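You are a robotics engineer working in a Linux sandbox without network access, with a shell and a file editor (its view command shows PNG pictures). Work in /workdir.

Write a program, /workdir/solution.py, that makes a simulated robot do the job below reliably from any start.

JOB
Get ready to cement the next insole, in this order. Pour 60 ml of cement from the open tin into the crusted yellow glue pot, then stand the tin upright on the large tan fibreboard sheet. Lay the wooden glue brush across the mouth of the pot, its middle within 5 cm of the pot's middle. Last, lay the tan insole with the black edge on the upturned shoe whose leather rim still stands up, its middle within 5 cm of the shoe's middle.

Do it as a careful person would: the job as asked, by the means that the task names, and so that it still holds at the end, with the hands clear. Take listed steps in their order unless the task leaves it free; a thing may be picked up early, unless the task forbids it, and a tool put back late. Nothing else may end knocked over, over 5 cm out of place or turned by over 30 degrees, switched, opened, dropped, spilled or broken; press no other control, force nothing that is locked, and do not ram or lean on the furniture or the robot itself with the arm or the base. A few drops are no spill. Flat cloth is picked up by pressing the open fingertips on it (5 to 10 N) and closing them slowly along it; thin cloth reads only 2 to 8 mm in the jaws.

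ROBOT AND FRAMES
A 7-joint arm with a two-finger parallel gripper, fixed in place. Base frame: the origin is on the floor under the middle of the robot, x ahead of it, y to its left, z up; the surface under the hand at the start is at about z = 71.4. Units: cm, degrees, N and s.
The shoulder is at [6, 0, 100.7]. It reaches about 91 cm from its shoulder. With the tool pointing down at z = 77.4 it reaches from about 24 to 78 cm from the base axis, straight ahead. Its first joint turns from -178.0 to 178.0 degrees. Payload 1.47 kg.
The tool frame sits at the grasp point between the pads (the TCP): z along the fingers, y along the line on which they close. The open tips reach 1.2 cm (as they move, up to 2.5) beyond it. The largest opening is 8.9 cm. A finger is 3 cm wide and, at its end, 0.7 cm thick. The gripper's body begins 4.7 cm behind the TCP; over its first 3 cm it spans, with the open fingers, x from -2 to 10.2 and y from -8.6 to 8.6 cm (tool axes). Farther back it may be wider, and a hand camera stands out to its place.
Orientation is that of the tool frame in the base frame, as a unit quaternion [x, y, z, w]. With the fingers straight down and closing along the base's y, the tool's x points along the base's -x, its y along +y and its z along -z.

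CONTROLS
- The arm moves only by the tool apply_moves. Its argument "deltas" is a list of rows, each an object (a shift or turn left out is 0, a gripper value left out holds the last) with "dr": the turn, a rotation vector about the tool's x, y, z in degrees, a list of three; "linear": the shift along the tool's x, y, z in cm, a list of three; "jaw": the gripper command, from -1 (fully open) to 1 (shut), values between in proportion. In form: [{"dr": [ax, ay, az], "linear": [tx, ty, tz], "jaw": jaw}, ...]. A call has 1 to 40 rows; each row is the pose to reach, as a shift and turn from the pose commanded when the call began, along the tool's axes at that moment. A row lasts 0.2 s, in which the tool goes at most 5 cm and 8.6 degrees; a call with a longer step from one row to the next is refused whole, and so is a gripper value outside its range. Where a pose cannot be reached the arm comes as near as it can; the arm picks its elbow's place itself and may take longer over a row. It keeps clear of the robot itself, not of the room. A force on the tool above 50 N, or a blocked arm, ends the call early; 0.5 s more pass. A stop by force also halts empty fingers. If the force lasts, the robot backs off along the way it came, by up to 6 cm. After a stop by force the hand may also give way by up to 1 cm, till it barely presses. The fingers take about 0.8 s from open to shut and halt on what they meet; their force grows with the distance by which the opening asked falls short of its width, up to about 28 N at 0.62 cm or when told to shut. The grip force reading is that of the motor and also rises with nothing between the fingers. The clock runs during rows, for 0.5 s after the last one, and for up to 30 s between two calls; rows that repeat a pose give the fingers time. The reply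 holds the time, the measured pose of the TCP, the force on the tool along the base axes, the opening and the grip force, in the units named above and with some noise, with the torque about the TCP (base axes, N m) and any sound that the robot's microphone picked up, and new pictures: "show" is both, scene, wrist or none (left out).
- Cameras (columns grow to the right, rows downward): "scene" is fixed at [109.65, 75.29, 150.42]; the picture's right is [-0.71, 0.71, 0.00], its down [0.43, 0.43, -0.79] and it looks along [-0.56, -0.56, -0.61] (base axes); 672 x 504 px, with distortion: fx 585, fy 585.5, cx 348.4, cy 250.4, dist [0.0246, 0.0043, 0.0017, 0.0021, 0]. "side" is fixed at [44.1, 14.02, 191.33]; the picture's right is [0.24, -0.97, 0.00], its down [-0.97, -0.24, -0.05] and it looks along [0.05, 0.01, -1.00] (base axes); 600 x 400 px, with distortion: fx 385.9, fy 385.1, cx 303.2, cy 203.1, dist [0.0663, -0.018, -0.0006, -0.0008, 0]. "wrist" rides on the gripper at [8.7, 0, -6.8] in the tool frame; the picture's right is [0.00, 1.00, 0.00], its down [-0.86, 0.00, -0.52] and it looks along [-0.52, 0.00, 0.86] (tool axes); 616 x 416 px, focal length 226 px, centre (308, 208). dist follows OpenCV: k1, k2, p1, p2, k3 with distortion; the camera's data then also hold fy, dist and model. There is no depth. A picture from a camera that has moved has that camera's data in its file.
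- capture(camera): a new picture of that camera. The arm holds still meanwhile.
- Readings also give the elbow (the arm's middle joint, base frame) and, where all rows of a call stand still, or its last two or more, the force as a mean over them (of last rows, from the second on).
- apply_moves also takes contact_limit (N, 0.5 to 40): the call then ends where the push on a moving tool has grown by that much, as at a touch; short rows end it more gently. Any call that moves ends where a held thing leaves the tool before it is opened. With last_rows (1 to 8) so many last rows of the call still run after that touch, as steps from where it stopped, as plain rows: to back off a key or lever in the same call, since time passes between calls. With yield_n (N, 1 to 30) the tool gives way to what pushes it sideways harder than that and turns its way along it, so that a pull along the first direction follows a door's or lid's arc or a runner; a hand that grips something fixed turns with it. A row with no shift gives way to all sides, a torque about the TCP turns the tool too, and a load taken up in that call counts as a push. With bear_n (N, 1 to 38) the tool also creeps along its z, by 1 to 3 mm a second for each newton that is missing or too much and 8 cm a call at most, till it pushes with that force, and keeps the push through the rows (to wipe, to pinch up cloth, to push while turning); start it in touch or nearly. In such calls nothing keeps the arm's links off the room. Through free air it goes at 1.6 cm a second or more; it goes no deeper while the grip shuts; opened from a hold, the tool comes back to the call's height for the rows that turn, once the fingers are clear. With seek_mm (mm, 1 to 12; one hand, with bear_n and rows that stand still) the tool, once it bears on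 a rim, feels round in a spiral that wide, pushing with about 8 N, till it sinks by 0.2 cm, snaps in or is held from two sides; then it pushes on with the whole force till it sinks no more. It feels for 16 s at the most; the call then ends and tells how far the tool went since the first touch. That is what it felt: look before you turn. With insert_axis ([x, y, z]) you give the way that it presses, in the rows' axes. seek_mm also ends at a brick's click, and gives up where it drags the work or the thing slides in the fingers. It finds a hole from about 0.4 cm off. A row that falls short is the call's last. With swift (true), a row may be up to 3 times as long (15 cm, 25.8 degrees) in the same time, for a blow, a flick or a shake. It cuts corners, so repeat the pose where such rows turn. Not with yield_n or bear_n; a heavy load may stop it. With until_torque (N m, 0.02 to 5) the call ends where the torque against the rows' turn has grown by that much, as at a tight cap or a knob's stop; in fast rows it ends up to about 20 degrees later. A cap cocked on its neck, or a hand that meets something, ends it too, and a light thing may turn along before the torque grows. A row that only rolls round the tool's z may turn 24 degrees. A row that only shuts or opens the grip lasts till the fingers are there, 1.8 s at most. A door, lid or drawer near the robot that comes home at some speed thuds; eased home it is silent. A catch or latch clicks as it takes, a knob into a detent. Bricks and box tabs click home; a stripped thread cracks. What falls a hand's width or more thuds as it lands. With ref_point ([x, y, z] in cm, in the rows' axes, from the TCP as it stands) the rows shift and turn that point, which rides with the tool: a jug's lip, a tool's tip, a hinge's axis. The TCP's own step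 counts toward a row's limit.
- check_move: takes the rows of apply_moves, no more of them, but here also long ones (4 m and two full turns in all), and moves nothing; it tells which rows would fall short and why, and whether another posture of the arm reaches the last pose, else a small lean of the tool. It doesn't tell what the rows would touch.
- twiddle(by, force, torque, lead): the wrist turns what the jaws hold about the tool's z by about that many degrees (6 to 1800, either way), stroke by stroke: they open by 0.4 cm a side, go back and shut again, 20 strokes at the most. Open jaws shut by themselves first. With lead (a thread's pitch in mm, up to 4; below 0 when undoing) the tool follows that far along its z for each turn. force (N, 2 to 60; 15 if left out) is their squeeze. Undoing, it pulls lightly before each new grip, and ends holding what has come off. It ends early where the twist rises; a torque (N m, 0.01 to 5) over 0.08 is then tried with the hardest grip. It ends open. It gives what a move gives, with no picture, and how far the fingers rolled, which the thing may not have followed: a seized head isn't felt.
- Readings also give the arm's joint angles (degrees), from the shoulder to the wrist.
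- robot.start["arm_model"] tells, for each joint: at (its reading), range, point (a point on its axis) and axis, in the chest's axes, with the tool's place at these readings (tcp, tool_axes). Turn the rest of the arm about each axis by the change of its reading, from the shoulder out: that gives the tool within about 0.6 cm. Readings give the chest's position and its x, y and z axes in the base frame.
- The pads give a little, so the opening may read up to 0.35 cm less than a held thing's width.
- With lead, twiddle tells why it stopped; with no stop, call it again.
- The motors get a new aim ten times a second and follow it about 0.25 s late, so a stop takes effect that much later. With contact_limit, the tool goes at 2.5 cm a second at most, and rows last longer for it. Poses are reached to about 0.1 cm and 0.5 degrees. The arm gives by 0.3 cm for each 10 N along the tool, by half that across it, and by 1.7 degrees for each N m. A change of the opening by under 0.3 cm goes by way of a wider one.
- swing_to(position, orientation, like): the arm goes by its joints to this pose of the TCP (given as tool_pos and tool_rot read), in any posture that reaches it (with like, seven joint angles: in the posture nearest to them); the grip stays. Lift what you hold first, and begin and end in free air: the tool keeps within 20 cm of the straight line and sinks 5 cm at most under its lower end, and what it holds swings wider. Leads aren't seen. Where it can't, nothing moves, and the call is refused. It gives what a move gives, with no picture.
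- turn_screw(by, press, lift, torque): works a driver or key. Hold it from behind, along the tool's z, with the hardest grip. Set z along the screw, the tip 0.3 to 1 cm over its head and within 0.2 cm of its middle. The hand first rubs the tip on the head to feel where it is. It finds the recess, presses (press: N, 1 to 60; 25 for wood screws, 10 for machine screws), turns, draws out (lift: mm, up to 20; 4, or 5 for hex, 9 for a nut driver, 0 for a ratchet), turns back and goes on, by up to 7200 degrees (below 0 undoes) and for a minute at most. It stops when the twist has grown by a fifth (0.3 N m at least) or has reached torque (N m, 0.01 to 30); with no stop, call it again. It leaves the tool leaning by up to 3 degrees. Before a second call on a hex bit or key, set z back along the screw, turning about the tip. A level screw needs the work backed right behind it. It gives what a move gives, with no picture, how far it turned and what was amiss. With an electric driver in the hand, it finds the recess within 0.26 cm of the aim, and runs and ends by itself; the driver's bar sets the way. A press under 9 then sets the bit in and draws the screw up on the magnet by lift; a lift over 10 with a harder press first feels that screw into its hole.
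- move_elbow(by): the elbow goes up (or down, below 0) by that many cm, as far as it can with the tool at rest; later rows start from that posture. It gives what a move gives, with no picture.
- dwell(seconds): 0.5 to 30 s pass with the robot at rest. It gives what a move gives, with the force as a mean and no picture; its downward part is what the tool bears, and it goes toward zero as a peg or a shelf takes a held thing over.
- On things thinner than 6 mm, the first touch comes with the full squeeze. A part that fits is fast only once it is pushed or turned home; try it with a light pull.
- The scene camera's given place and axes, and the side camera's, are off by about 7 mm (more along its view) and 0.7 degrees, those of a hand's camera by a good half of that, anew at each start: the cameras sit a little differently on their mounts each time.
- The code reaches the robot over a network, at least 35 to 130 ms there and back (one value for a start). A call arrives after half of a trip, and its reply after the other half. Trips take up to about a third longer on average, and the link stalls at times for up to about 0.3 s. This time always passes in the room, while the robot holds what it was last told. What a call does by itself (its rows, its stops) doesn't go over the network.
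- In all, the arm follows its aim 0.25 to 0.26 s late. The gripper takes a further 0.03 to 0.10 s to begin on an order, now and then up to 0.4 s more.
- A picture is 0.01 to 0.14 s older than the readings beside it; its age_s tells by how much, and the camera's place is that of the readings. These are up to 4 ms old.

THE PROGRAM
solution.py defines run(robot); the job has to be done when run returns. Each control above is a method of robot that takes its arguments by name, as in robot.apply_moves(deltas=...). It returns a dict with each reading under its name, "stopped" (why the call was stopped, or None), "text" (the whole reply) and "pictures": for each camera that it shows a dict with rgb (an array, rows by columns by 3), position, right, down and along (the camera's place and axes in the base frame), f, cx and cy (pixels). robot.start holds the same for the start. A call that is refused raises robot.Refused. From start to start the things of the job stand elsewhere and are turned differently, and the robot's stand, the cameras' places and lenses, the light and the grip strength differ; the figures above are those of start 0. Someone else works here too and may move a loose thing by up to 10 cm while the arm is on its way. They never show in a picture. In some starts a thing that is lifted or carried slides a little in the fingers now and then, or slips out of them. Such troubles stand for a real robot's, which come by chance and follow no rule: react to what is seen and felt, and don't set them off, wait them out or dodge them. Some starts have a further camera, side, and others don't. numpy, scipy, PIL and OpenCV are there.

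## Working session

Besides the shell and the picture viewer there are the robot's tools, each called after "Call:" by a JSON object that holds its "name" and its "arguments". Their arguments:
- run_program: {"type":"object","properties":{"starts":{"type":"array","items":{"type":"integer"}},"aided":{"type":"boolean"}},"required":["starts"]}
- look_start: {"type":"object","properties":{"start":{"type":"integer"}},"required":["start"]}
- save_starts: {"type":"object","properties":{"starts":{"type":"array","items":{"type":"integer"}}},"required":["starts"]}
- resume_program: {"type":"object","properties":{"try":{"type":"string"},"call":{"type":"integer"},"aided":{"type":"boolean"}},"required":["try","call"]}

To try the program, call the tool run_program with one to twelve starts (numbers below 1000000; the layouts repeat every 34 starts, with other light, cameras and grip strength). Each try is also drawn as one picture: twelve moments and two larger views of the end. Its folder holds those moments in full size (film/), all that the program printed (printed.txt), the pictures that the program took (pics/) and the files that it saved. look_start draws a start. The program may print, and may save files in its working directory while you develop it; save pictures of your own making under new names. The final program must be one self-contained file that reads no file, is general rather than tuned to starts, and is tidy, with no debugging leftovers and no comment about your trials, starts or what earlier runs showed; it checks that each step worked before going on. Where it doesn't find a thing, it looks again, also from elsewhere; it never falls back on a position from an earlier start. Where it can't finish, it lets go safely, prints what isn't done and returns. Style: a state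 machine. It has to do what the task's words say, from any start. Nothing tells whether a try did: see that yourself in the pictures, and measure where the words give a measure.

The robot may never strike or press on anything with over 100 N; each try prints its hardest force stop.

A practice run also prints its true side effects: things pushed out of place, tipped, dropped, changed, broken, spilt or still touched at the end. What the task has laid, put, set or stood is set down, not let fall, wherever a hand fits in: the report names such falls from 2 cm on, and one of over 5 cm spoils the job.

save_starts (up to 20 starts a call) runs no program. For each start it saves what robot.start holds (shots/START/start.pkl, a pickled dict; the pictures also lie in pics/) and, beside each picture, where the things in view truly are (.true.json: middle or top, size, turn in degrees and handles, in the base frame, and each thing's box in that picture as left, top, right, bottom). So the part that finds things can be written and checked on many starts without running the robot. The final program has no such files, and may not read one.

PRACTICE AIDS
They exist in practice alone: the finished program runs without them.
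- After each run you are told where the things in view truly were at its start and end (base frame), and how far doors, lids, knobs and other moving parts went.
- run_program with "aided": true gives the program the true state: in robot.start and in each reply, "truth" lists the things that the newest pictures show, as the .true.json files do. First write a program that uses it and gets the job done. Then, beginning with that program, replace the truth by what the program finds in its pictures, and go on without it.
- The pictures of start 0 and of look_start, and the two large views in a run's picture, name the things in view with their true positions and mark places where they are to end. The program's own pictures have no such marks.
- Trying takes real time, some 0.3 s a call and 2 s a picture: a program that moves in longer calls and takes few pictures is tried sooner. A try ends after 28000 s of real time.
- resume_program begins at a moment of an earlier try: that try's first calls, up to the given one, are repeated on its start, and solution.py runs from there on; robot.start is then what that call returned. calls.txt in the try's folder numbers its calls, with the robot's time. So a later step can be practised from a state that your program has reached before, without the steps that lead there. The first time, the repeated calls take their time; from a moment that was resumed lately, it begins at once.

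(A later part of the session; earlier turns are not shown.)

View /workdir/out/a.png

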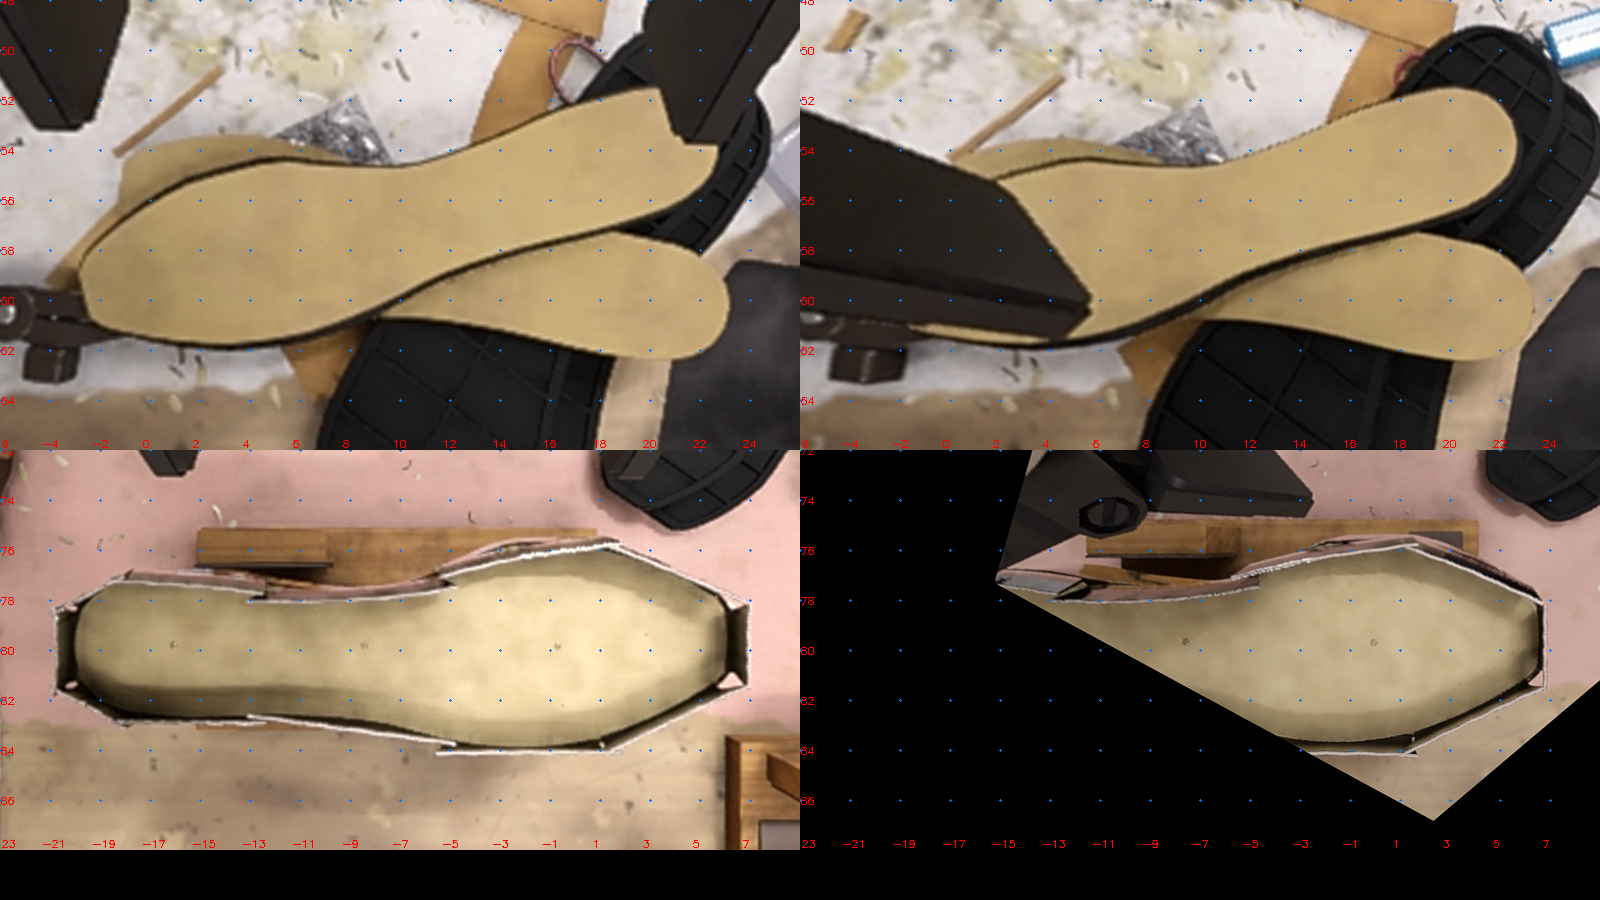

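View /workdir/out/b.png

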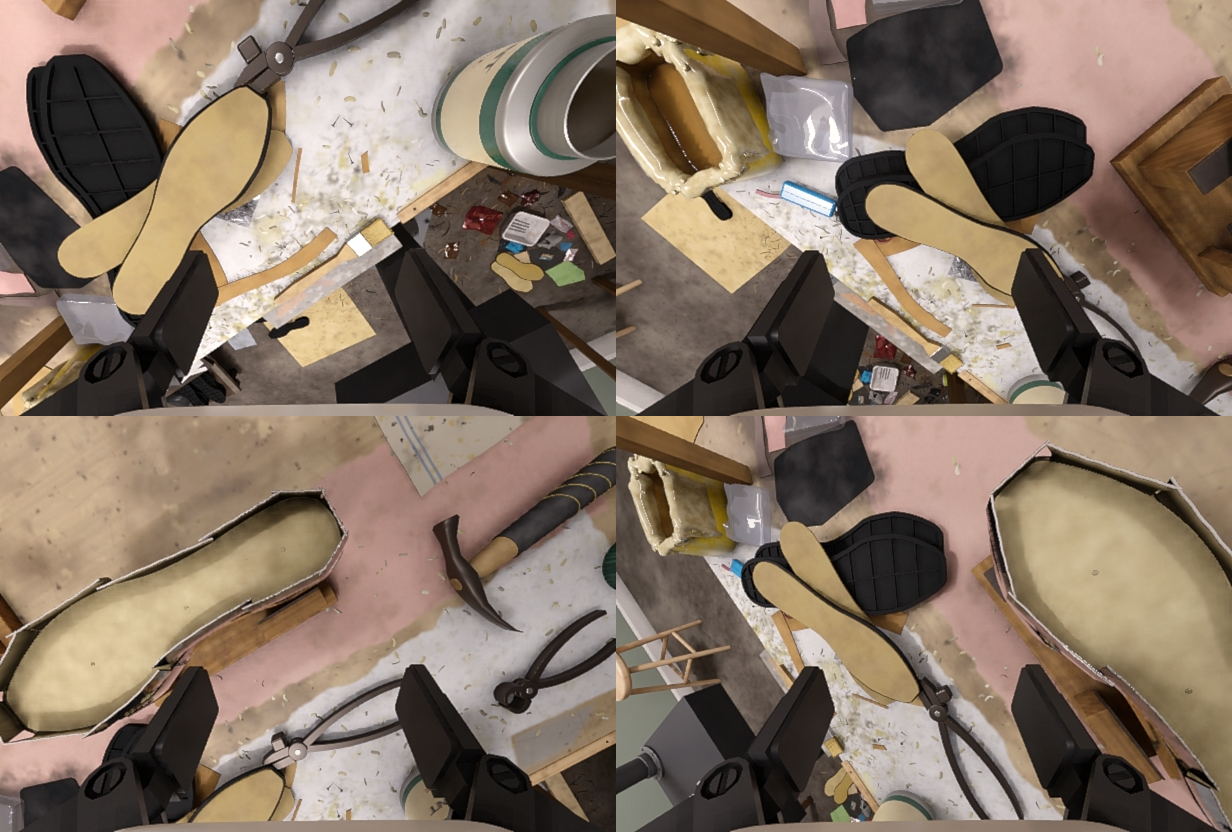

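```bash
mkdir -p /workdir/src; cd /workdir; cat > src/a_head.py <<'EOF'
"""Pour cement into the glue pot, stand the tin on the fibreboard sheet, lay the
brush across the pot and lay the insole on the upturned shoe.

Lengths are in cm, angles in degrees and forces in N, all in the base frame.
"""
import itertools
from types import SimpleNamespace as Thing

import cv2
import numpy as np
from scipy import ndimage
from scipy.optimize import least_squares
from scipy.spatial.transform import Rotation

UP = np.array([0.0, 0.0, 1.0])


class Trouble(Exception):
    """A step did not work out; the message tells what was seen or felt."""


# ---------------------------------------------------------------- geometry

def unit(v):
    return v / np.linalg.norm(v, axis=-1, keepdims=True)


def sin(angle):
    return np.sin(np.radians(angle))


def cos(angle):
    return np.cos(np.radians(angle))


def wrap(angle, period=360):
    return (angle + period / 2) % period - period / 2


def heading(angle):
    return np.array([cos(angle), sin(angle), 0.0])


def azimuth(v):
    return np.degrees(np.arctan2(v[1], v[0]))


def at_height(p, z):
    return np.array([p[0], p[1], z])


def apart(p, q):
    """Horizontal distance between two points."""
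    return np.hypot(p[0] - q[0], p[1] - q[1])


def turn(vector):
    """Rotation matrix of a rotation vector in degrees."""
    return Rotation.from_rotvec(np.array(vector, float), degrees=True).as_matrix()


def turn_vector(matrix):
    return Rotation.from_matrix(matrix).as_rotvec(degrees=True)


def hand(camera, toward=0.0, lean=0.0):
    """Tool axes with the camera on the side `camera` and the fingers pointing
    down, then leaned so that they point toward the azimuth `toward`."""
    down = turn(camera * UP) @ np.diag([1.0, -1.0, -1.0])
    return turn(lean * heading(toward - 90)) @ down


def segment_distance(points, a, b):
    along = np.clip((points - a) @ (b - a) / ((b - a) @ (b - a)), 0, 1)
    return np.linalg.norm(points - a - along[:, None] * (b - a), axis=1).min()


EOF
cat > src/b_arm.py <<'EOF'
# --------------------------------------------------------------------- arm

FULL_OPENING = 8.87
FINGER_LENGTH = 2.5       # how far the nearly shut tips reach beyond the TCP
ARM_REACH = 64.0          # shoulder to wrist, a little short of the full stretch
WRIST_BACK, WRIST_ASIDE = 24.7, 7.6


def fingertip(opening):
    """How far the tips reach beyond the TCP; they move on a 5.5 cm link."""
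    return FINGER_LENGTH - 5.5 + np.sqrt(5.5 ** 2 - (opening / 2 - 0.89) ** 2)


class Arm:
    """Moves the tool along arcs round the shoulder, which keeps the last joint
    inside its range and the elbow over the arm."""

    def __init__(self, robot):
        self.robot = robot
        start = robot.start
        self.shoulder = (np.array(start["chest position"]) + np.array(
            start["arm_model"]["point"][0]) @ np.array(start["chest axes"]))
        self.read(start)

    def read(self, reply):
        self.reply = reply
        self.p = np.array(reply["tool_pos"], float)
        self.R = Rotation.from_quat(reply["tool_rot"]).as_matrix()
        self.opening = reply["opening"]
        return reply

    def bearing(self, p):
        return azimuth(p - self.shoulder)

    def radius(self, p):
        return apart(p, self.shoulder)

    def point(self, bearing, radius, z):
        return at_height(self.shoulder + radius * heading(bearing), z)

    def lean_to_reach(self, p):
        """The least outward lean of the tool with which the arm gets to p."""
        for lean in range(60):
            out = self.radius(p) - WRIST_BACK * sin(lean) - WRIST_ASIDE * cos(lean)
            up = p[2] - self.shoulder[2] + WRIST_BACK * cos(lean) - WRIST_ASIDE * sin(lean)
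            if np.hypot(out, up) <= ARM_REACH:
                break
        return lean

    def to_polar(self, p, R):
        """Bearing, radius, height, spin and the two leans of a pose."""
        bearing = self.bearing(p)
        local = turn(-bearing * UP) @ R
        toward, lean = azimuth(local[:, 2]), np.degrees(np.arccos(np.clip(-local[2, 2], -1, 1)))
        tip = lean * heading(toward - 90)
        spin = azimuth((turn(-tip) @ local)[:, 0])
        return np.array([bearing, self.radius(p), p[2], spin, tip[0], tip[1]])

    def from_polar(self, q):
        bearing, radius, z, spin, *tip = q
        return self.point(bearing, radius, z), turn(bearing * UP) @ turn([*tip, 0]) @ hand(spin)

    def steps(self, poses, speed, rate):
        """Poses 0.2 s apart through the given ones, eased in and out."""
        knots = [self.to_polar(self.p, self.R)] + [self.to_polar(*pose) for pose in poses]
        fine = np.vstack([np.linspace(a, b, 12) for a, b in zip(knots, knots[1:])])
        places, axes = map(np.array, zip(*map(self.from_polar, fine)))
        shift = np.linalg.norm(np.diff(places, axis=0), axis=1)
        swing = np.linalg.norm(turn_vector(axes[1:] @ axes[:-1].transpose(0, 2, 1)), axis=1)
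        cost = np.r_[0, np.cumsum(np.maximum(shift / speed, swing / rate) / 0.2 + 1e-9)]
        count = np.arange(1, int(np.ceil(cost[-1])) + 3)
        pace = np.cumsum(np.minimum(3, np.minimum(count, count[::-1])) / 3)
        marks = pace / pace[-1] * cost[-1]
        columns = [np.interp(marks, cost, column) for column in fine.T]
        return [self.from_polar(q) for q in np.transpose(columns)]

    def follow(self, poses, speed=20, rate=36, opening=None, look=False, touch=None):
        """Go through the poses at `speed` cm/s and `rate` degrees/s at most.
        With `touch`, stop at a push of that many N and tell whether one came."""
        steps = self.steps(poses, speed, rate)
        steps += steps[-1:] * (3 if look else 0)
        while steps:
            rows = []
            for p, R in steps[:40]:
                dr = turn_vector(self.R.T @ R)
                if rows and np.linalg.norm(dr) > 165:
                    break
                rows.append({"linear": (self.R.T @ (p - self.p)).tolist(), "dr": dr.tolist()})
                if opening is not None:
                    rows[-1]["jaw"] = 1 - 2 * opening / FULL_OPENING
            steps = steps[len(rows):]
            options = {"contact_limit": touch} if touch else {}
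            if look and not steps:
                options["show"] = "wrist"
            stopped = self.read(self.robot.apply_moves(deltas=rows, **options))["stopped"]
            if stopped and touch:
                return True
            if stopped:
                raise Trouble("the arm was stopped: " + stopped)
        if np.linalg.norm(self.p - poses[-1][0]) > 1.0:
            raise Trouble("the arm fell short of its aim")
        return False

    def move(self, p, R=None, **options):
        return self.follow([(p, self.R if R is None else R)], **options)

    def set_fingers(self, opening, seconds=0.0):
        """Bring the fingers to an opening (0 grips), evenly over `seconds`."""
        widths = np.linspace(self.opening, opening, int(seconds / 0.2) + 2)[1:].tolist()
        rows = [{"jaw": float(np.clip(1 - 2 * w / FULL_OPENING, -1, 1))} for w in widths + [opening] * 3]
        self.read(self.robot.apply_moves(deltas=rows))

    def raise_elbow(self):
        """Swing the elbow back over the arm when it has strayed to one side."""
        joints = self.reply["joint angles"]
        if abs(joints[2]) > 15:
            try:
                self.read(self.robot.move_elbow(by=20))
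            except self.robot.Refused:
                pass

    def weigh(self, seconds):
        """The load that hangs on the tool, as a mean over that time."""
        spells = int(np.ceil(seconds / 30))
        forces = [self.read(self.robot.dwell(seconds=seconds / spells))["mean force"][2]
                  for _ in range(spells)]
        return -np.mean(forces)


def clearance(post, p, R, opening, cargo=()):
    """Gap between the post and the hand at a pose. `cargo` lists held things as
    (end, end, radius) in the tool frame."""
    if post is None:
        return np.inf
    points = (post.line - p) @ R
    wide = max(opening / 2 + 4.2, 5.8)
    boxes = np.array([[-1.5, 1.5, -opening / 2 - 1.5, opening / 2 + 1.5, -3, 2.5],
                      [-2, 2, -wide, wide, -9, -3], [-3.8, 3.8, -5.4, 5.4, -16, -6.5],
                      [-6, 0, -2.5, 2.5, -13, -8], [0, 10.5, -2.6, 2.6, -13, -4.7]])[:, None]
    outside = np.maximum(np.maximum(boxes[..., 0::2] - points, points - boxes[..., 1::2]), 0)
    wrist = (np.array([0, 0, -16.0]), np.array([0, 0, -26.0]), 5.5)
    gaps = [segment_distance(points, a, b) - radius for a, b, radius in (wrist, *cargo)]
    return min(np.linalg.norm(outside, axis=2).min(), *gaps) - post.radius


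EOF
cat > src/truth_job.py <<'EOF'
import pickle
class Job:
    def __init__(s, robot):
        s.robot=robot; s.arm=Arm(robot); s.T={}; s.log=[]; s.first={}; s.note('start'); s.bench=72.0
        pot=s.T['yellow glue pot']; Rz=turn((pot['yaw']+120)*UP); z=np.arange(0,70,1.0)[:,None]
        s.post=Thing(line=(np.array([8.9,-1.2,72])+z*np.array([-0.05,-0.007,1]))@Rz.T+at_height(pot['centre'],0),radius=1.6)
    def note(s,label):
        o=s.arm.reply
        for t in o.get('truth',[]):
            if 'size' not in t: continue
            old=s.T.get(t['name'])
            if old and np.linalg.norm(np.subtract(old['centre'],t['centre']))>1.0 and t['name']!=getattr(s,'held',None) and 'sole' not in t['name'].split(): print('MOVED',label,t['name'],old['centre'],t['centre'],old['yaw'],t['yaw'])
            s.T[t['name']]=t
        for c,p in o.get('pictures',{}).items():
            q={k:v for k,v in p.items() if k!='rgb'}; q['png']=cv2.imencode('.png',p['rgb'])[1]
            s.log.append(dict(label=label,cam=c,pic=q,truth=o.get('truth'),p=s.arm.p,R=s.arm.R,opening=s.arm.opening))
        s.say(label)
    def say(s,label):
        o=s.arm.reply; h=getattr(s,'held',None); extra=''
        if h and any(t['name']==h for t in o.get('truth',[])): t=s.T[h]; extra='in hand %s tilt %s'%(np.round(s.arm.R.T@(np.array(t['centre'])-s.arm.p),2),t['tilt'])
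        print('%5.0f %-12s'%(o['time'],label),np.round(o['joint angles']).astype(int).tolist(),o['opening'],o['gripper_force'],extra)
    def look(s,label,p,R,**kw):
        s.arm.move(p,R,look=True,**kw); s.note(label)
    def c(s,name): return np.array(s.T[name]['centre'],float)
    def travel(s,p,R,**kw):
        a=s.arm; q0=a.to_polar(a.p,a.R); q1=a.to_polar(p,R); r=min(q0[1],q1[1]); z=max(q0[2],q1[2])
        foot=s.post.line[25]; b=a.bearing(foot)
        if min(q0[0],q1[0])-8<b<max(q0[0],q1[0])+8: r=min(r,a.radius(foot)-20)
        k0=q0.copy(); k0[1:3]=r,z; k1=q1.copy(); k1[1:3]=r,z
        a.follow([a.from_polar(k0),a.from_polar(k1),(p,R)],**kw)
    def survey(s):
        a=s.arm; cam=s.robot.start['pictures']['scene']; o=np.array(cam['position']); d=np.array(cam['along'])
        mid=a.bearing(o+d*(75-o[2])/d[2]); print('mid',mid,a.bearing(s.c('yellow glue pot')))
        q=a.to_polar(a.p,a.R); q[1:3]=min(q[1],36),108; a.move(*a.from_polar(q))
        for db,spin,lean,r in [(35,0,40,40),(20,55,25,36),(0,0,50,42),(-15,-55,25,36),(-35,0,35,40)]:
            b=mid+db; s.look('survey',a.point(b,r,106),hand(b+spin,b,lean),opening=FULL_OPENING)
    def take_tin(s):
        a=s.arm; N='cement tin'
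        def pose():
            c=s.c(N); b=a.bearing(c); return at_height(c+2.75*heading(b),c[2]+3.75+FINGER_LENGTH),hand(b+90)
        p,R=pose(); s.travel(p+14*UP,R,look=True); s.note('tin far'); a.raise_elbow(); s.say('elbow')
        for _ in range(3):
            p,R=pose(); s.look('tin near',p+4*UP,R,opening=2.6)
            if np.linalg.norm(pose()[0]-p)<0.5: break
        p,R=pose(); print('touch',a.move(p,R,speed=5,touch=4)); a.set_fingers(0); s.held=N
        s.look('tin held',a.p+1.5*UP,a.R,speed=5)
        s.look('tin up',a.p+11*UP,a.R,speed=8); print('weight',a.weigh(3))
    def station(s):
        a=s.arm; pot=s.c('yellow glue pot'); b=a.bearing(pot)
        p=at_height(pot-7*heading(b)+10*heading(b+90),s.bench+24); return p,a.bearing(p)
    def pour(s):
        a=s.arm; p,b=s.station()
        s.travel(p,hand(b+90),speed=12,rate=20,look=True); s.note('station'); a.raise_elbow(); s.say('elbow')
        p,b=s.station(); pot=s.c('yellow glue pot'); axis=s.T['yellow glue pot']['yaw']; lip=np.array([0,-5.75,0.75]); rim=s.bench+6.6
        def pose(at,az,t):
            R=hand(az+90,az,t); return at-R@lip,R
        def over(az,t): return pose(at_height(pot+0.5*heading(az),rim+0.9+1.5/sin(t)+max(0,5.6*cos(t)/sin(t))),az,t)
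        tin=[(np.array([0,-2.75,3.75]),np.array([0,-2.75,9.75]),4.6)]
        def score(az): return min(2.5,*[clearance(s.post,*over(az,t),1,tin) for t in (65,85)])-abs(wrap(az-axis,180))/20
        az=max(np.arange(-30,31,2)+a.bearing(pot),score); print('az',az-a.bearing(pot),wrap(az-axis,180),[round(clearance(s.post,*over(az,t),1,tin),1) for t in (65,85)])
        L=at_height(p-3*heading(b),s.bench+22)
        a.follow([pose(L,b,t) for t in (0,20,40,65)],speed=10,rate=15); s.say('tilted'); a.raise_elbow(); s.say('elbow')
        q,R=over(az,65); side=(q+3*heading(az+90)+3*UP,R)
        a.follow([side],speed=8,rate=15,look=True); s.note('beside'); a.raise_elbow(); s.say('elbow')
        s.look('over',q,R,speed=5)
        w0=a.weigh(30); print('w0',w0); t=76; 
        for k in range(5):
            a.follow([over(az,x) for x in np.linspace(65,t,5)],speed=5,rate=6,look=True); s.note('tip %.1f'%t); a.weigh(5)
            a.follow([over(az,x) for x in np.linspace(t,65,5)],speed=5,rate=10)
            ml=(w0-a.weigh(15))/0.0084; print('ml',round(ml))
            if ml>55: break
            t+=min(5,(60-ml)/9)
        s.look('poured',a.p,a.R)
        a.follow([side,pose(L,b,65)],speed=8,rate=15); a.raise_elbow()
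        a.follow([pose(L,b,t) for t in (40,20,0)],speed=10,rate=15,look=True); s.note('upright')
    def stand_tin(s):
        a=s.arm; p,b=s.station(); s.look('spun',p,hand(b-90),speed=10,rate=25); a.raise_elbow(); s.say('elbow')
        c=s.c('tan fibreboard sheet'); b=a.bearing(c); h=heading(b)
        def pose(c,lean):
            R=hand(b-90,b,lean); return at_height(c,s.bench+0.2)-4.5*h-R@np.array([0,-2.75+4.5,11.75]),R
        c=c-np.clip(a.radius(c)-74.5,0,2.5)*h
        lean=next(l for l in range(30) if a.lean_to_reach(pose(c,l)[0])<=l); p,R=pose(c,lean); print('lean',lean)
        s.look('over sheet',p+5*UP-3*h,R,speed=10)
        a.move(p+1*UP,R,speed=6); print('touch',a.move(p-0.8*UP,R,speed=2,touch=2.5),np.round(a.p-p,2)); s.say('down')
        a.set_fingers(2.8+22*sin(lean),1.5); s.look('released',a.p-5*a.R[:,2],a.R,speed=5); s.held=None
        s.look('tin stood',a.p+6*UP-6*h,a.R,opening=FULL_OPENING); print(s.T['cement tin'])
        p,b=s.station(); a.move(p,hand(b-90)); a.move(p,hand(b+90))
    def take_brush(s):
        a=s.arm; N='glue brush'
        def pose():
            c=s.c(N); y=a.bearing(c)+90; y+=wrap(s.T[N]['yaw']-y,180); return at_height(c,s.bench+FINGER_LENGTH),hand(y)
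        p,R=pose(); s.travel(p+15*UP,R,look=True); s.note('brush far'); a.raise_elbow(); s.say('elbow')
        for _ in range(3):
            p,R=pose(); s.look('brush near',p+4*UP,R,opening=2.8)
            if np.linalg.norm(pose()[0]-p)<0.5: break
        p,R=pose(); a.move(p+0.8*UP,R,speed=8); print('touch',a.move(p-0.5*UP,R,speed=2,touch=3),np.round(a.p-p,2)); a.move(a.p+0.12*UP); a.set_fingers(0); s.held=N
        s.look('brush held',a.p+3*UP,a.R,speed=5); s.look('brush up',a.p+12*UP,a.R,speed=10)
    def lay_brush(s):
        a=s.arm; p,b=s.station(); s.travel(p-4*UP,hand(b+90),speed=15,look=True); s.note('station'); a.raise_elbow(); s.say('elbow')
        pot=s.c('yellow glue pot'); axis=s.T['yellow glue pot']['yaw']; b=a.bearing(pot); rim=s.bench+6.6
        cargo=[(np.array([-8.7,0,2.2]),np.array([8.7,0,2.2]),1.3)]
        def pose(az,lean):
            R=hand(az,az-90,lean); return at_height(pot+0.7*heading(az),rim+0.3)-R@np.array([0,0,2.2]),R
        def score(x): return min(3,clearance(s.post,*pose(*x),3,cargo))-abs(wrap(x[0]-axis-90,180))/40-x[1]/20
        x=max(itertools.product(b+np.arange(50,131,5),(0,5,10,15,20)),key=score); p,R=pose(*x); print('brush az',wrap(x[0]-axis,180),x[1],clearance(s.post,p,R,3,cargo))
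        s.look('over pot',p+5*UP+3*heading(b+135),R,speed=10)
        a.move(p+1.5*UP,R,speed=6); print('touch',a.move(p-1*UP,R,speed=1.5,touch=2),np.round(a.p-p,2)); s.say('down')
        a.set_fingers(3.2,1); s.look('released',a.p-5*a.R[:,2],a.R,speed=5); s.held=None
        p,b=s.station(); s.look('brush laid',p-4*UP,hand(b+90),opening=FULL_OPENING); print(s.T['glue brush'])
    def view_shoe(s):
        a=s.arm; c=s.c('cemented black shoe'); b=a.bearing(c); r=a.radius(c)
        s.travel(a.point(b+4,r-12,97),hand(b+35,b,30),look=True); s.note('shoe')
        s.look('shoe',a.point(b-4,r-8,97),hand(b-35,b,35))
    def take_insole(s):
        a=s.arm; N='leather-backed tan insole'
        def pose():
            t=s.T[N]; e=heading(t['yaw']); F=turn(-t['tilt']*heading(t['yaw']+90)); c=s.c(N)+F@(-3.0*e+0.5*heading(t['yaw']+90)-0.45*UP)
            R=F@hand(t['yaw']+183); return c-fingertip(4.6)*R[:,2],R
        p,R=pose(); b=a.bearing(p); s.travel(p+17*UP-3*heading(b),hand(b,b,25),look=True); s.note('insole far')
        p,R=pose(); s.look('insole mid',p+12*UP,R); a.raise_elbow(); s.say('elbow')
        for _ in range(3):
            p,R=pose(); s.look('insole near',p+4*UP,R,opening=6.2)
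            if np.linalg.norm(pose()[0]-p)<0.5: break
        p,R=pose(); a.move(p+1.2*UP,R,speed=8); print('touch',a.move(p,R,speed=2,touch=2.5),np.round(a.p-p,2)); a.set_fingers(0,0.6); s.held=N
        s.look('insole held',a.p+3*UP,a.R,speed=5); s.look('insole up',at_height(a.p,96),a.R,speed=10)
        s.hold=a.R.T@(s.c(N)-a.p); print(s.T['plain tan insole'])
    def lay_insole(s):
        a=s.arm; N='cemented black shoe'; c=s.c(N); b=a.bearing(c)
        s.look('shoe again',a.point(b,a.radius(c)-14,96),hand(s.T[N]['yaw']+183,b,15),speed=12,rate=25); a.raise_elbow(); s.say('elbow')
        c=s.c(N); y=s.T[N]['yaw']; toward=b+wrap(y+90-b,180)
        def pose(lean):
            R=hand(y+183,toward,lean); p=c-R@s.hold
            return at_height(p,84.5+fingertip(4.6)*cos(lean)+3.0*sin(lean)),R
        lean=next(l for l in range(50) if a.lean_to_reach(pose(l)[0]+UP)<=l); p,R=pose(lean); print('lean',lean)
        s.look('over shoe',p+4*UP-3*heading(b),R,speed=10)
        a.move(p+1*UP,R,speed=5); print('touch',a.move(p,R,speed=1.5,touch=2),np.round(a.p-p,2)); s.look('down',a.p,a.R); print(s.T[s.held])
        a.set_fingers(5.8,1); s.look('released',a.p-5*a.R[:,2],a.R,speed=5); print(s.T[s.held]); s.held=None
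        s.look('insole laid',a.point(b,a.radius(c)-12,98),hand(b-35,b,30),opening=FULL_OPENING)
def run(robot):
    j=Job(robot)
    try:
        for f in (j.survey,j.take_tin,j.pour,j.stand_tin,j.take_brush,j.lay_brush,j.view_shoe,j.take_insole,j.lay_insole): f()
    except Trouble as e: print('TROUBLE',e); j.say('trouble')
    finally: pickle.dump(j.log,open('log.pkl','wb'))
    print('\n'*3000)
EOF
cat src/a_head.py src/b_arm.py src/truth_job.py > solution.py
```

```text
(no output)
```

Call:
{"name": "run_program", "arguments": {"starts": [0,3], "aided": true}}

```text
start 0: the program crashed; ended at 49 s after 15 calls; force stops 0; side effects: cement tin is still touched; picture: runs/012_start0/film.png
truly, at the start (base frame, cm): cement tin middle [45.3, -17.8, 77.5], turned 23.0 degrees; yellow glue pot middle [47.5, 38.3, 75.3], turned -120.0 degrees; tan fibreboard sheet middle [49.5, 55.6, 72.1], turned -90.0 degrees; glue brush middle [40.9, 4.4, 72.4], turned -90.0 degrees; leather-backed tan insole middle [56.6, 10.0, 75.3], turned -75.0 degrees; cemented black shoe middle [80.0, -7.0, 78.4], turned 90.0 degrees; curved fibreboard strip middle [45.3, 10.4, 72.2], turned -90.0 degrees; lighter button middle [47.4, 23.1, 72.6], slid to -0.0 (shut 0.0, open 0.4); bent red copper wire middle [50.4, 19.5, 72.3], turned -89.0 degrees; blue lighter middle [46.8, 26.5, 72.5], turned -70.0 degrees; red wire end middle [43.5, 31.1, 72.1], turned -90.0 degrees; plain tan insole middle [57.9, 10.6, 74.3], turned -102.0 degrees; black 28 cm right-foot rubber sole middle [60.5, 15.2, 74.6], turned -36.0 degrees; packet of tacks middle [53.8, 7.0, 72.3], turned -62.0 degrees; wide fibreboard strip middle [55.3, 11.7, 72.1], turned -90.0 degrees;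 fibreboard sliver middle [51.7, -0.1, 72.1], turned -90.0 degrees
truly, at the end (base frame, cm): cement tin middle [34.0, 38.8, 89.7], turned 99.0 degrees; yellow glue pot middle [47.5, 38.3, 75.3], turned -120.0 degrees; tan fibreboard sheet middle [49.5, 55.6, 72.1], turned -90.0 degrees; glue brush middle [40.9, 4.4, 72.4], turned -90.0 degrees; leather-backed tan insole middle [56.6, 10.0, 75.3], turned -75.0 degrees; cemented black shoe middle [80.0, -7.0, 78.4], turned 90.0 degrees; blue lighter middle [46.8, 26.5, 72.5], turned -70.0 degrees; clear plastic bag middle [53.9, 32.2, 73.2]; lighter button middle [47.4, 23.1, 72.6], slid to -0.0 (shut 0.0, open 0.4); bent red copper wire middle [50.4, 19.5, 72.3], turned -89.0 degrees; taupe leather offcut middle [63.0, 37.6, 72.2], turned -90.0 degrees; pink foam offcut middle [66.6, 37.7, 72.1], turned -90.0 degrees; black leather quarter middle [65.7, 50.5, 72.1], turned -90.0 degrees; white card pattern middle [30.0, 53.8, 59.1], turned -90.0 degrees; curved fibreboard strip middle [45.3, 10.4, 72.2], turned -90.0 degrees; small tack box middle [37.7, 58.1, 60.2], turned -128.0 degrees
truly, parts that move: lighter button slides from 0 (shut) to 4 (open) mm: -0 at the start, -0 to -0 on the way, -0 at the end; cemented shoe right toe margin turns from 0 (shut) to 72 (open) degrees: 72 at the start, 72 to 72 on the way, 72 at the end; lasting pincers handle turns from 0 (shut) to 32 (open) degrees: 3.9 at the start, 3.9 to 3.9 on the way, 3.9 at the end; left stove knob turns from 0 (shut) to 150 (open) degrees: 0 at the start, 0 to 0 on the way, 0 at the end; tack pulling nippers handle turns from 0 (shut) to 32 (open) degrees: 4 at the start, 4 to 4 on the way, 4 at the end; cemented shoe right quarter margin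 turns from 0 (shut) to 72 (open) degrees: 72 at the start, 72 to 72 on the way, 72 at the end; cemented shoe right heel corner margin turns from 0 (shut) to 72 (open) degrees: 72 at the start, 72 to 72 on the way, 72 at the end; cemented shoe right waist margin turns from 0 (shut) to 72 (open) degrees: 72 at the start, 72 to 72 on the way, 72 at the end
    0 start        [69, -33, -30, 119, -16, 90, -137] 8.87 0.1 
mid 10.122990835337825 42.697669844475044
    7 survey       [40, -44, 5, 155, 8, 28, -6] 8.87 0.2 
   10 survey       [42, -44, -9, 147, -10, 52, -47] 8.87 0.1 
   14 survey       [11, -41, -2, 161, -4, 11, 2] 8.87 0.1 
   18 survey       [-11, -44, 5, 147, 6, 52, 50] 8.87 0.1 
   20 survey       [-14, -42, -10, 150, -14, 36, 10] 8.87 0.2 
   25 tin far      [14, -3, -37, 118, -2, 64, -88] 8.87 0.1 
   26 elbow        [14, -3, -37, 118, -2, 64, -88] 8.87 0.1 
   28 tin near     [12, 6, -37, 127, 5, 48, -94] 2.62 0.0 
touch False
   35 tin held     [11, 9, -36, 129, 7, 44, -95] 0.79 27.9 in hand [-0.02 -2.6   6.22] tilt 1
   38 tin up       [11, -2, -36, 119, -1, 62, -89] 0.79 27.7 in hand [ 0.04 -2.6   6.14] tilt 1
weight 2.49
   49 station      [50, 7, 4, 109, -1, 64, -89] 0.76 27.9 in hand [-0.03 -2.67  6.23] tilt 1
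   49 elbow        [50, 7, 4, 109, -1, 64, -89] 0.76 27.9 in hand [-0.03 -2.67  6.23] tilt 1
Traceback (most recent call last):
  File "solution.py", line 364, in run
    for f in (j.survey,j.take_tin,j.pour,j.stand_tin,j.take_brush,j.lay_brush,j.view_shoe,j.take_insole,j.lay_insole): f()
                                                                                                                       ~^^
  File "solution.py", line 282, in pour
    az=max(np.arange(-30,31,2)+a.bearing(pot),score); print('az',az-a.bearing(pot),wrap(az-axis,180),[round(clearance(s.post,*over(az,t),1,tin),1) for t in (65,85)])
TypeError: '<' not supported between instances of 'float' and 'function'

start 3: the program crashed; ended at 50 s after 15 calls; force stops 0; side effects: cement tin is still touched; picture: runs/012_start3/film.png
truly, at the start (base frame, cm): cement tin middle [50.8, -4.7, 77.5], turned 78.0 degrees; yellow glue pot middle [52.5, 48.3, 75.3], turned -120.0 degrees; tan fibreboard sheet middle [54.5, 65.6, 72.1], turned -90.0 degrees; glue brush middle [45.9, 14.4, 72.4], turned -90.0 degrees; leather-backed tan insole middle [61.6, 20.0, 75.3], turned -75.0 degrees; cemented black shoe middle [85.0, 3.0, 78.4], turned 90.0 degrees; red wire end middle [48.5, 41.1, 72.1], turned -90.0 degrees; blue lighter middle [51.8, 36.5, 72.5], turned -70.0 degrees; lighter button middle [52.4, 33.1, 72.6], slid to -0.0 (shut 0.0, open 0.4); bent red copper wire middle [55.4, 29.5, 72.3], turned -89.0 degrees; curved fibreboard strip middle [50.3, 20.4, 72.2], turned -90.0 degrees; clear plastic bag middle [58.9, 42.2, 73.2]; black 28 cm right-foot rubber sole middle [65.5, 25.2, 74.6], turned -36.0 degrees; black 28 cm right-foot rubber sole middle [66.6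, 27.5, 73.0], turned -34.0 degrees; wide fibreboard strip middle [60.3, 21.7, 72.1], turned -90.0 degrees; plain tan insole middle [62.9, 20.6, 74.3], turned -102.0 degrees
truly, at the end (base frame, cm): cement tin middle [38.6, 47.9, 89.8], turned 140.0 degrees; yellow glue pot middle [52.5, 48.3, 75.3], turned -120.0 degrees; tan fibreboard sheet middle [54.5, 65.6, 72.1], turned -90.0 degrees; glue brush middle [45.9, 14.4, 72.4], turned -90.0 degrees; leather-backed tan insole middle [61.6, 20.0, 75.3], turned -75.0 degrees; cemented black shoe middle [85.0, 3.0, 78.4], turned 90.0 degrees; red wire end middle [48.5, 41.1, 72.1], turned -90.0 degrees; blue lighter middle [51.8, 36.5, 72.5], turned -70.0 degrees; clear plastic bag middle [58.9, 42.2, 73.2]; taupe leather offcut middle [68.0, 47.6, 72.2], turned -90.0 degrees; curved fibreboard strip middle [50.3, 20.4, 72.2], turned -90.0 degrees; pink foam offcut middle [71.6, 47.7, 72.1], turned -90.0 degrees; white card pattern middle [35.0, 63.8, 59.1], turned -90.0 degrees; black 28 cm right-foot rubber sole middle [65.5, 25.2, 74.6], turned -36.0 degrees; black leather quarter middle [70.7, 60.5, 72.1], turned -90.0 degrees; black 28 cm right-foot rubber sole middle [66.6, 27.5, 73.0], turned -34.0 degrees
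truly, parts that move: lighter button slides from 0 (shut) to 4 (open) mm: -0 at the start, -0 to -0 on the way, -0 at the end; lasting pincers handle turns from 0 (shut) to 32 (open) degrees: 3.9 at the start, 3.9 to 3.9 on the way, 3.9 at the end; left stove knob turns from 0 (shut) to 150 (open) degrees: 0 at the start, 0 to 0 on the way, 0 at the end; tack pulling nippers handle turns from 0 (shut) to 32 (open) degrees: 4 at the start, 4 to 4 on the way, 4 at the end; cemented shoe right quarter margin turns from 0 (shut) to 72 (open) degrees: 72 at the start, 72 to 72 on the way, 72 at the end; cemented shoe right heel corner margin turns from 0 (shut) to 72 (open) degrees: 72 at the start, 72 to 72 on the way, 72 at the end; cemented shoe right waist margin turns from 0 (shut) to 72 (open) degrees: 72 at the start, 72 to 72 on the way, 72 at the end; cemented shoe right side margin turns from 0 (shut) to 72 (open) degrees: 72 at the start, 72 to 72 on the way, 72 at the end
    0 start        [46, 2, 0, 102, 0, 76, -134] 8.87 0.1 
mid 20.5740217881178 46.08231931370313
    7 survey       [30, -47, 24, 153, 35, 34, -25] 8.87 0.1 
   10 survey       [29, -44, 9, 147, 10, 52, -63] 8.87 0.0 
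   14 survey       [10, -42, 15, 159, 29, 13, -22] 8.87 0.1 
   18 survey       [-23, -48, 22, 146, 25, 56, 35] 8.87 0.1 
   21 survey       [-24, -41, 8, 151, 10, 36, -7] 8.87 0.1 
   26 tin far      [-1, 1, -5, 113, 0, 65, -90] 8.87 0.1 
   26 elbow        [-1, 1, -5, 113, 0, 65, -90] 8.87 0.1 
   29 tin near     [-1, 8, -5, 123, 1, 49, -91] 2.62 0.1 
touch False
MOVED tin held shoe tack [57.7, 2.4, 72.2] [54.6, 4.3, 72.2] 10.0 -10.0
MOVED tin held shoe tack [54.6, 4.3, 72.2] [58.4, 3.2, 72.2] -10.0 -70.0
   35 tin held     [-1, 10, -5, 125, 1, 45, -91] 0.78 28.4 in hand [ 0.06 -2.63  6.18] tilt 0
   38 tin up       [-1, 2, -5, 116, 0, 62, -90] 0.78 27.5 in hand [ 0.1 -2.7  6.2] tilt 1
weight 2.61
   49 station      [37, 29, 25, 82, -13, 72, -82] 0.78 28.4 in hand [ 0.08 -2.71  6.17] tilt 1
   50 elbow        [37, 29, 25, 82, -13, 72, -82] 0.78 27.9 in hand [ 0.08 -2.71  6.18] tilt 1
Traceback (most recent call last):
  File "solution.py", line 364, in run
    for f in (j.survey,j.take_tin,j.pour,j.stand_tin,j.take_brush,j.lay_brush,j.view_shoe,j.take_insole,j.lay_insole): f()
                                                                                                                       ~^^
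  File "solution.py", line 282, in pour
    az=max(np.arange(-30,31,2)+a.bearing(pot),score); print('az',az-a.bearing(pot),wrap(az-axis,180),[round(clearance(s.post,*over(az,t),1,tin),1) for t in (65,85)])
TypeError: '<' not supported between instances of 'float' and 'function'
```

```bash
cd /workdir; ls runs; for d in runs/012* runs/013*; do echo $d; grep -v '^$' $d/printed.txt; done
```

```text
003_start0
004_start0
005_start0
006_start0
007_start0
008_start0
009_start0
010_start0
011_start0
012_start0
012_start3
runs/012_start0
    0 start        [69, -33, -30, 119, -16, 90, -137] 8.87 0.1 
mid 10.122990835337825 42.697669844475044
    7 survey       [40, -44, 5, 155, 8, 28, -6] 8.87 0.2 
   10 survey       [42, -44, -9, 147, -10, 52, -47] 8.87 0.1 
   14 survey       [11, -41, -2, 161, -4, 11, 2] 8.87 0.1 
   18 survey       [-11, -44, 5, 147, 6, 52, 50] 8.87 0.1 
   20 survey       [-14, -42, -10, 150, -14, 36, 10] 8.87 0.2 
   25 tin far      [14, -3, -37, 118, -2, 64, -88] 8.87 0.1 
   26 elbow        [14, -3, -37, 118, -2, 64, -88] 8.87 0.1 
   28 tin near     [12, 6, -37, 127, 5, 48, -94] 2.62 0.0 
touch False
   35 tin held     [11, 9, -36, 129, 7, 44, -95] 0.79 27.9 in hand [-0.02 -2.6   6.22] tilt 1
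   38 tin up       [11, -2, -36, 119, -1, 62, -89] 0.79 27.7 in hand [ 0.04 -2.6   6.14] tilt 1
weight 2.49
   49 station      [50, 7, 4, 109, -1, 64, -89] 0.76 27.9 in hand [-0.03 -2.67  6.23] tilt 1
   49 elbow        [50, 7, 4, 109, -1, 64, -89] 0.76 27.9 in hand [-0.03 -2.67  6.23] tilt 1
Traceback (most recent call last):
  File "solution.py", line 364, in run
    for f in (j.survey,j.take_tin,j.pour,j.stand_tin,j.take_brush,j.lay_brush,j.view_shoe,j.take_insole,j.lay_insole): f()
                                                                                                                       ~^^
  File "solution.py", line 282, in pour
    az=max(np.arange(-30,31,2)+a.bearing(pot),score); print('az',az-a.bearing(pot),wrap(az-axis,180),[round(clearance(s.post,*over(az,t),1,tin),1) for t in (65,85)])
TypeError: '<' not supported between instances of 'float' and 'function'
runs/012_start3
    0 start        [46, 2, 0, 102, 0, 76, -134] 8.87 0.1 
mid 20.5740217881178 46.08231931370313
    7 survey       [30, -47, 24, 153, 35, 34, -25] 8.87 0.1 
   10 survey       [29, -44, 9, 147, 10, 52, -63] 8.87 0.0 
   14 survey       [10, -42, 15, 159, 29, 13, -22] 8.87 0.1 
   18 survey       [-23, -48, 22, 146, 25, 56, 35] 8.87 0.1 
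   21 survey       [-24, -41, 8, 151, 10, 36, -7] 8.87 0.1 
   26 tin far      [-1, 1, -5, 113, 0, 65, -90] 8.87 0.1 
   26 elbow        [-1, 1, -5, 113, 0, 65, -90] 8.87 0.1 
   29 tin near     [-1, 8, -5, 123, 1, 49, -91] 2.62 0.1 
touch False
MOVED tin held shoe tack [57.7, 2.4, 72.2] [54.6, 4.3, 72.2] 10.0 -10.0
MOVED tin held shoe tack [54.6, 4.3, 72.2] [58.4, 3.2, 72.2] -10.0 -70.0
   35 tin held     [-1, 10, -5, 125, 1, 45, -91] 0.78 28.4 in hand [ 0.06 -2.63  6.18] tilt 0
   38 tin up       [-1, 2, -5, 116, 0, 62, -90] 0.78 27.5 in hand [ 0.1 -2.7  6.2] tilt 1
weight 2.61
   49 station      [37, 29, 25, 82, -13, 72, -82] 0.78 28.4 in hand [ 0.08 -2.71  6.17] tilt 1
   50 elbow        [37, 29, 25, 82, -13, 72, -82] 0.78 27.9 in hand [ 0.08 -2.71  6.18] tilt 1
Traceback (most recent call last):
  File "solution.py", line 364, in run
    for f in (j.survey,j.take_tin,j.pour,j.stand_tin,j.take_brush,j.lay_brush,j.view_shoe,j.take_insole,j.lay_insole): f()
                                                                                                                       ~^^
  File "solution.py", line 282, in pour
    az=max(np.arange(-30,31,2)+a.bearing(pot),score); print('az',az-a.bearing(pot),wrap(az-axis,180),[round(clearance(s.post,*over(az,t),1,tin),1) for t in (65,85)])
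TypeError: '<' not supported between instances of 'float' and 'function'
runs/013*grep: runs/013*/printed.txt: No such file or directory
```

```bash
cd /workdir; python3 - <<'EOF'
s=open('src/truth_job.py').read()
s=s.replace("max(np.arange(-30,31,2)+a.bearing(pot),score)","max(np.arange(-30,31,2)+a.bearing(pot),key=score)")
s=s.replace("""    j=Job(robot)
""","""    import sys,traceback; sys.stdout=open('log.txt','w')
    j=Job(robot)
""").replace("""    finally: pickle.dump(j.log,open('log.pkl','wb'))
    print('\\n'*3000)
""","""    except Exception: print(traceback.format_exc())
    finally: pickle.dump(j.log,open('log.pkl','wb')); sys.stdout.flush(); sys.stdout=sys.__stdout__
""").replace("'sole' not in t['name'].split()","t['name'] in ('cement tin','yellow glue pot','tan fibreboard sheet','glue brush','leather-backed tan insole','cemented black shoe','plain tan insole')")
open('src/truth_job.py','w').write(s)
s=open('src/b_arm.py').read()
s=s.replace("""                self.read(self.robot.move_elbow(by=20))
            except self.robot.Refused:
                pass""","""                print(self.read(self.robot.move_elbow(by=20))["text"][:150])
            except self.robot.Refused as e:
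                print(e)""")
open('src/b_arm.py','w').write(s)
EOF
cat src/a_head.py src/b_arm.py src/truth_job.py > solution.py
```

```text
(no output)
```

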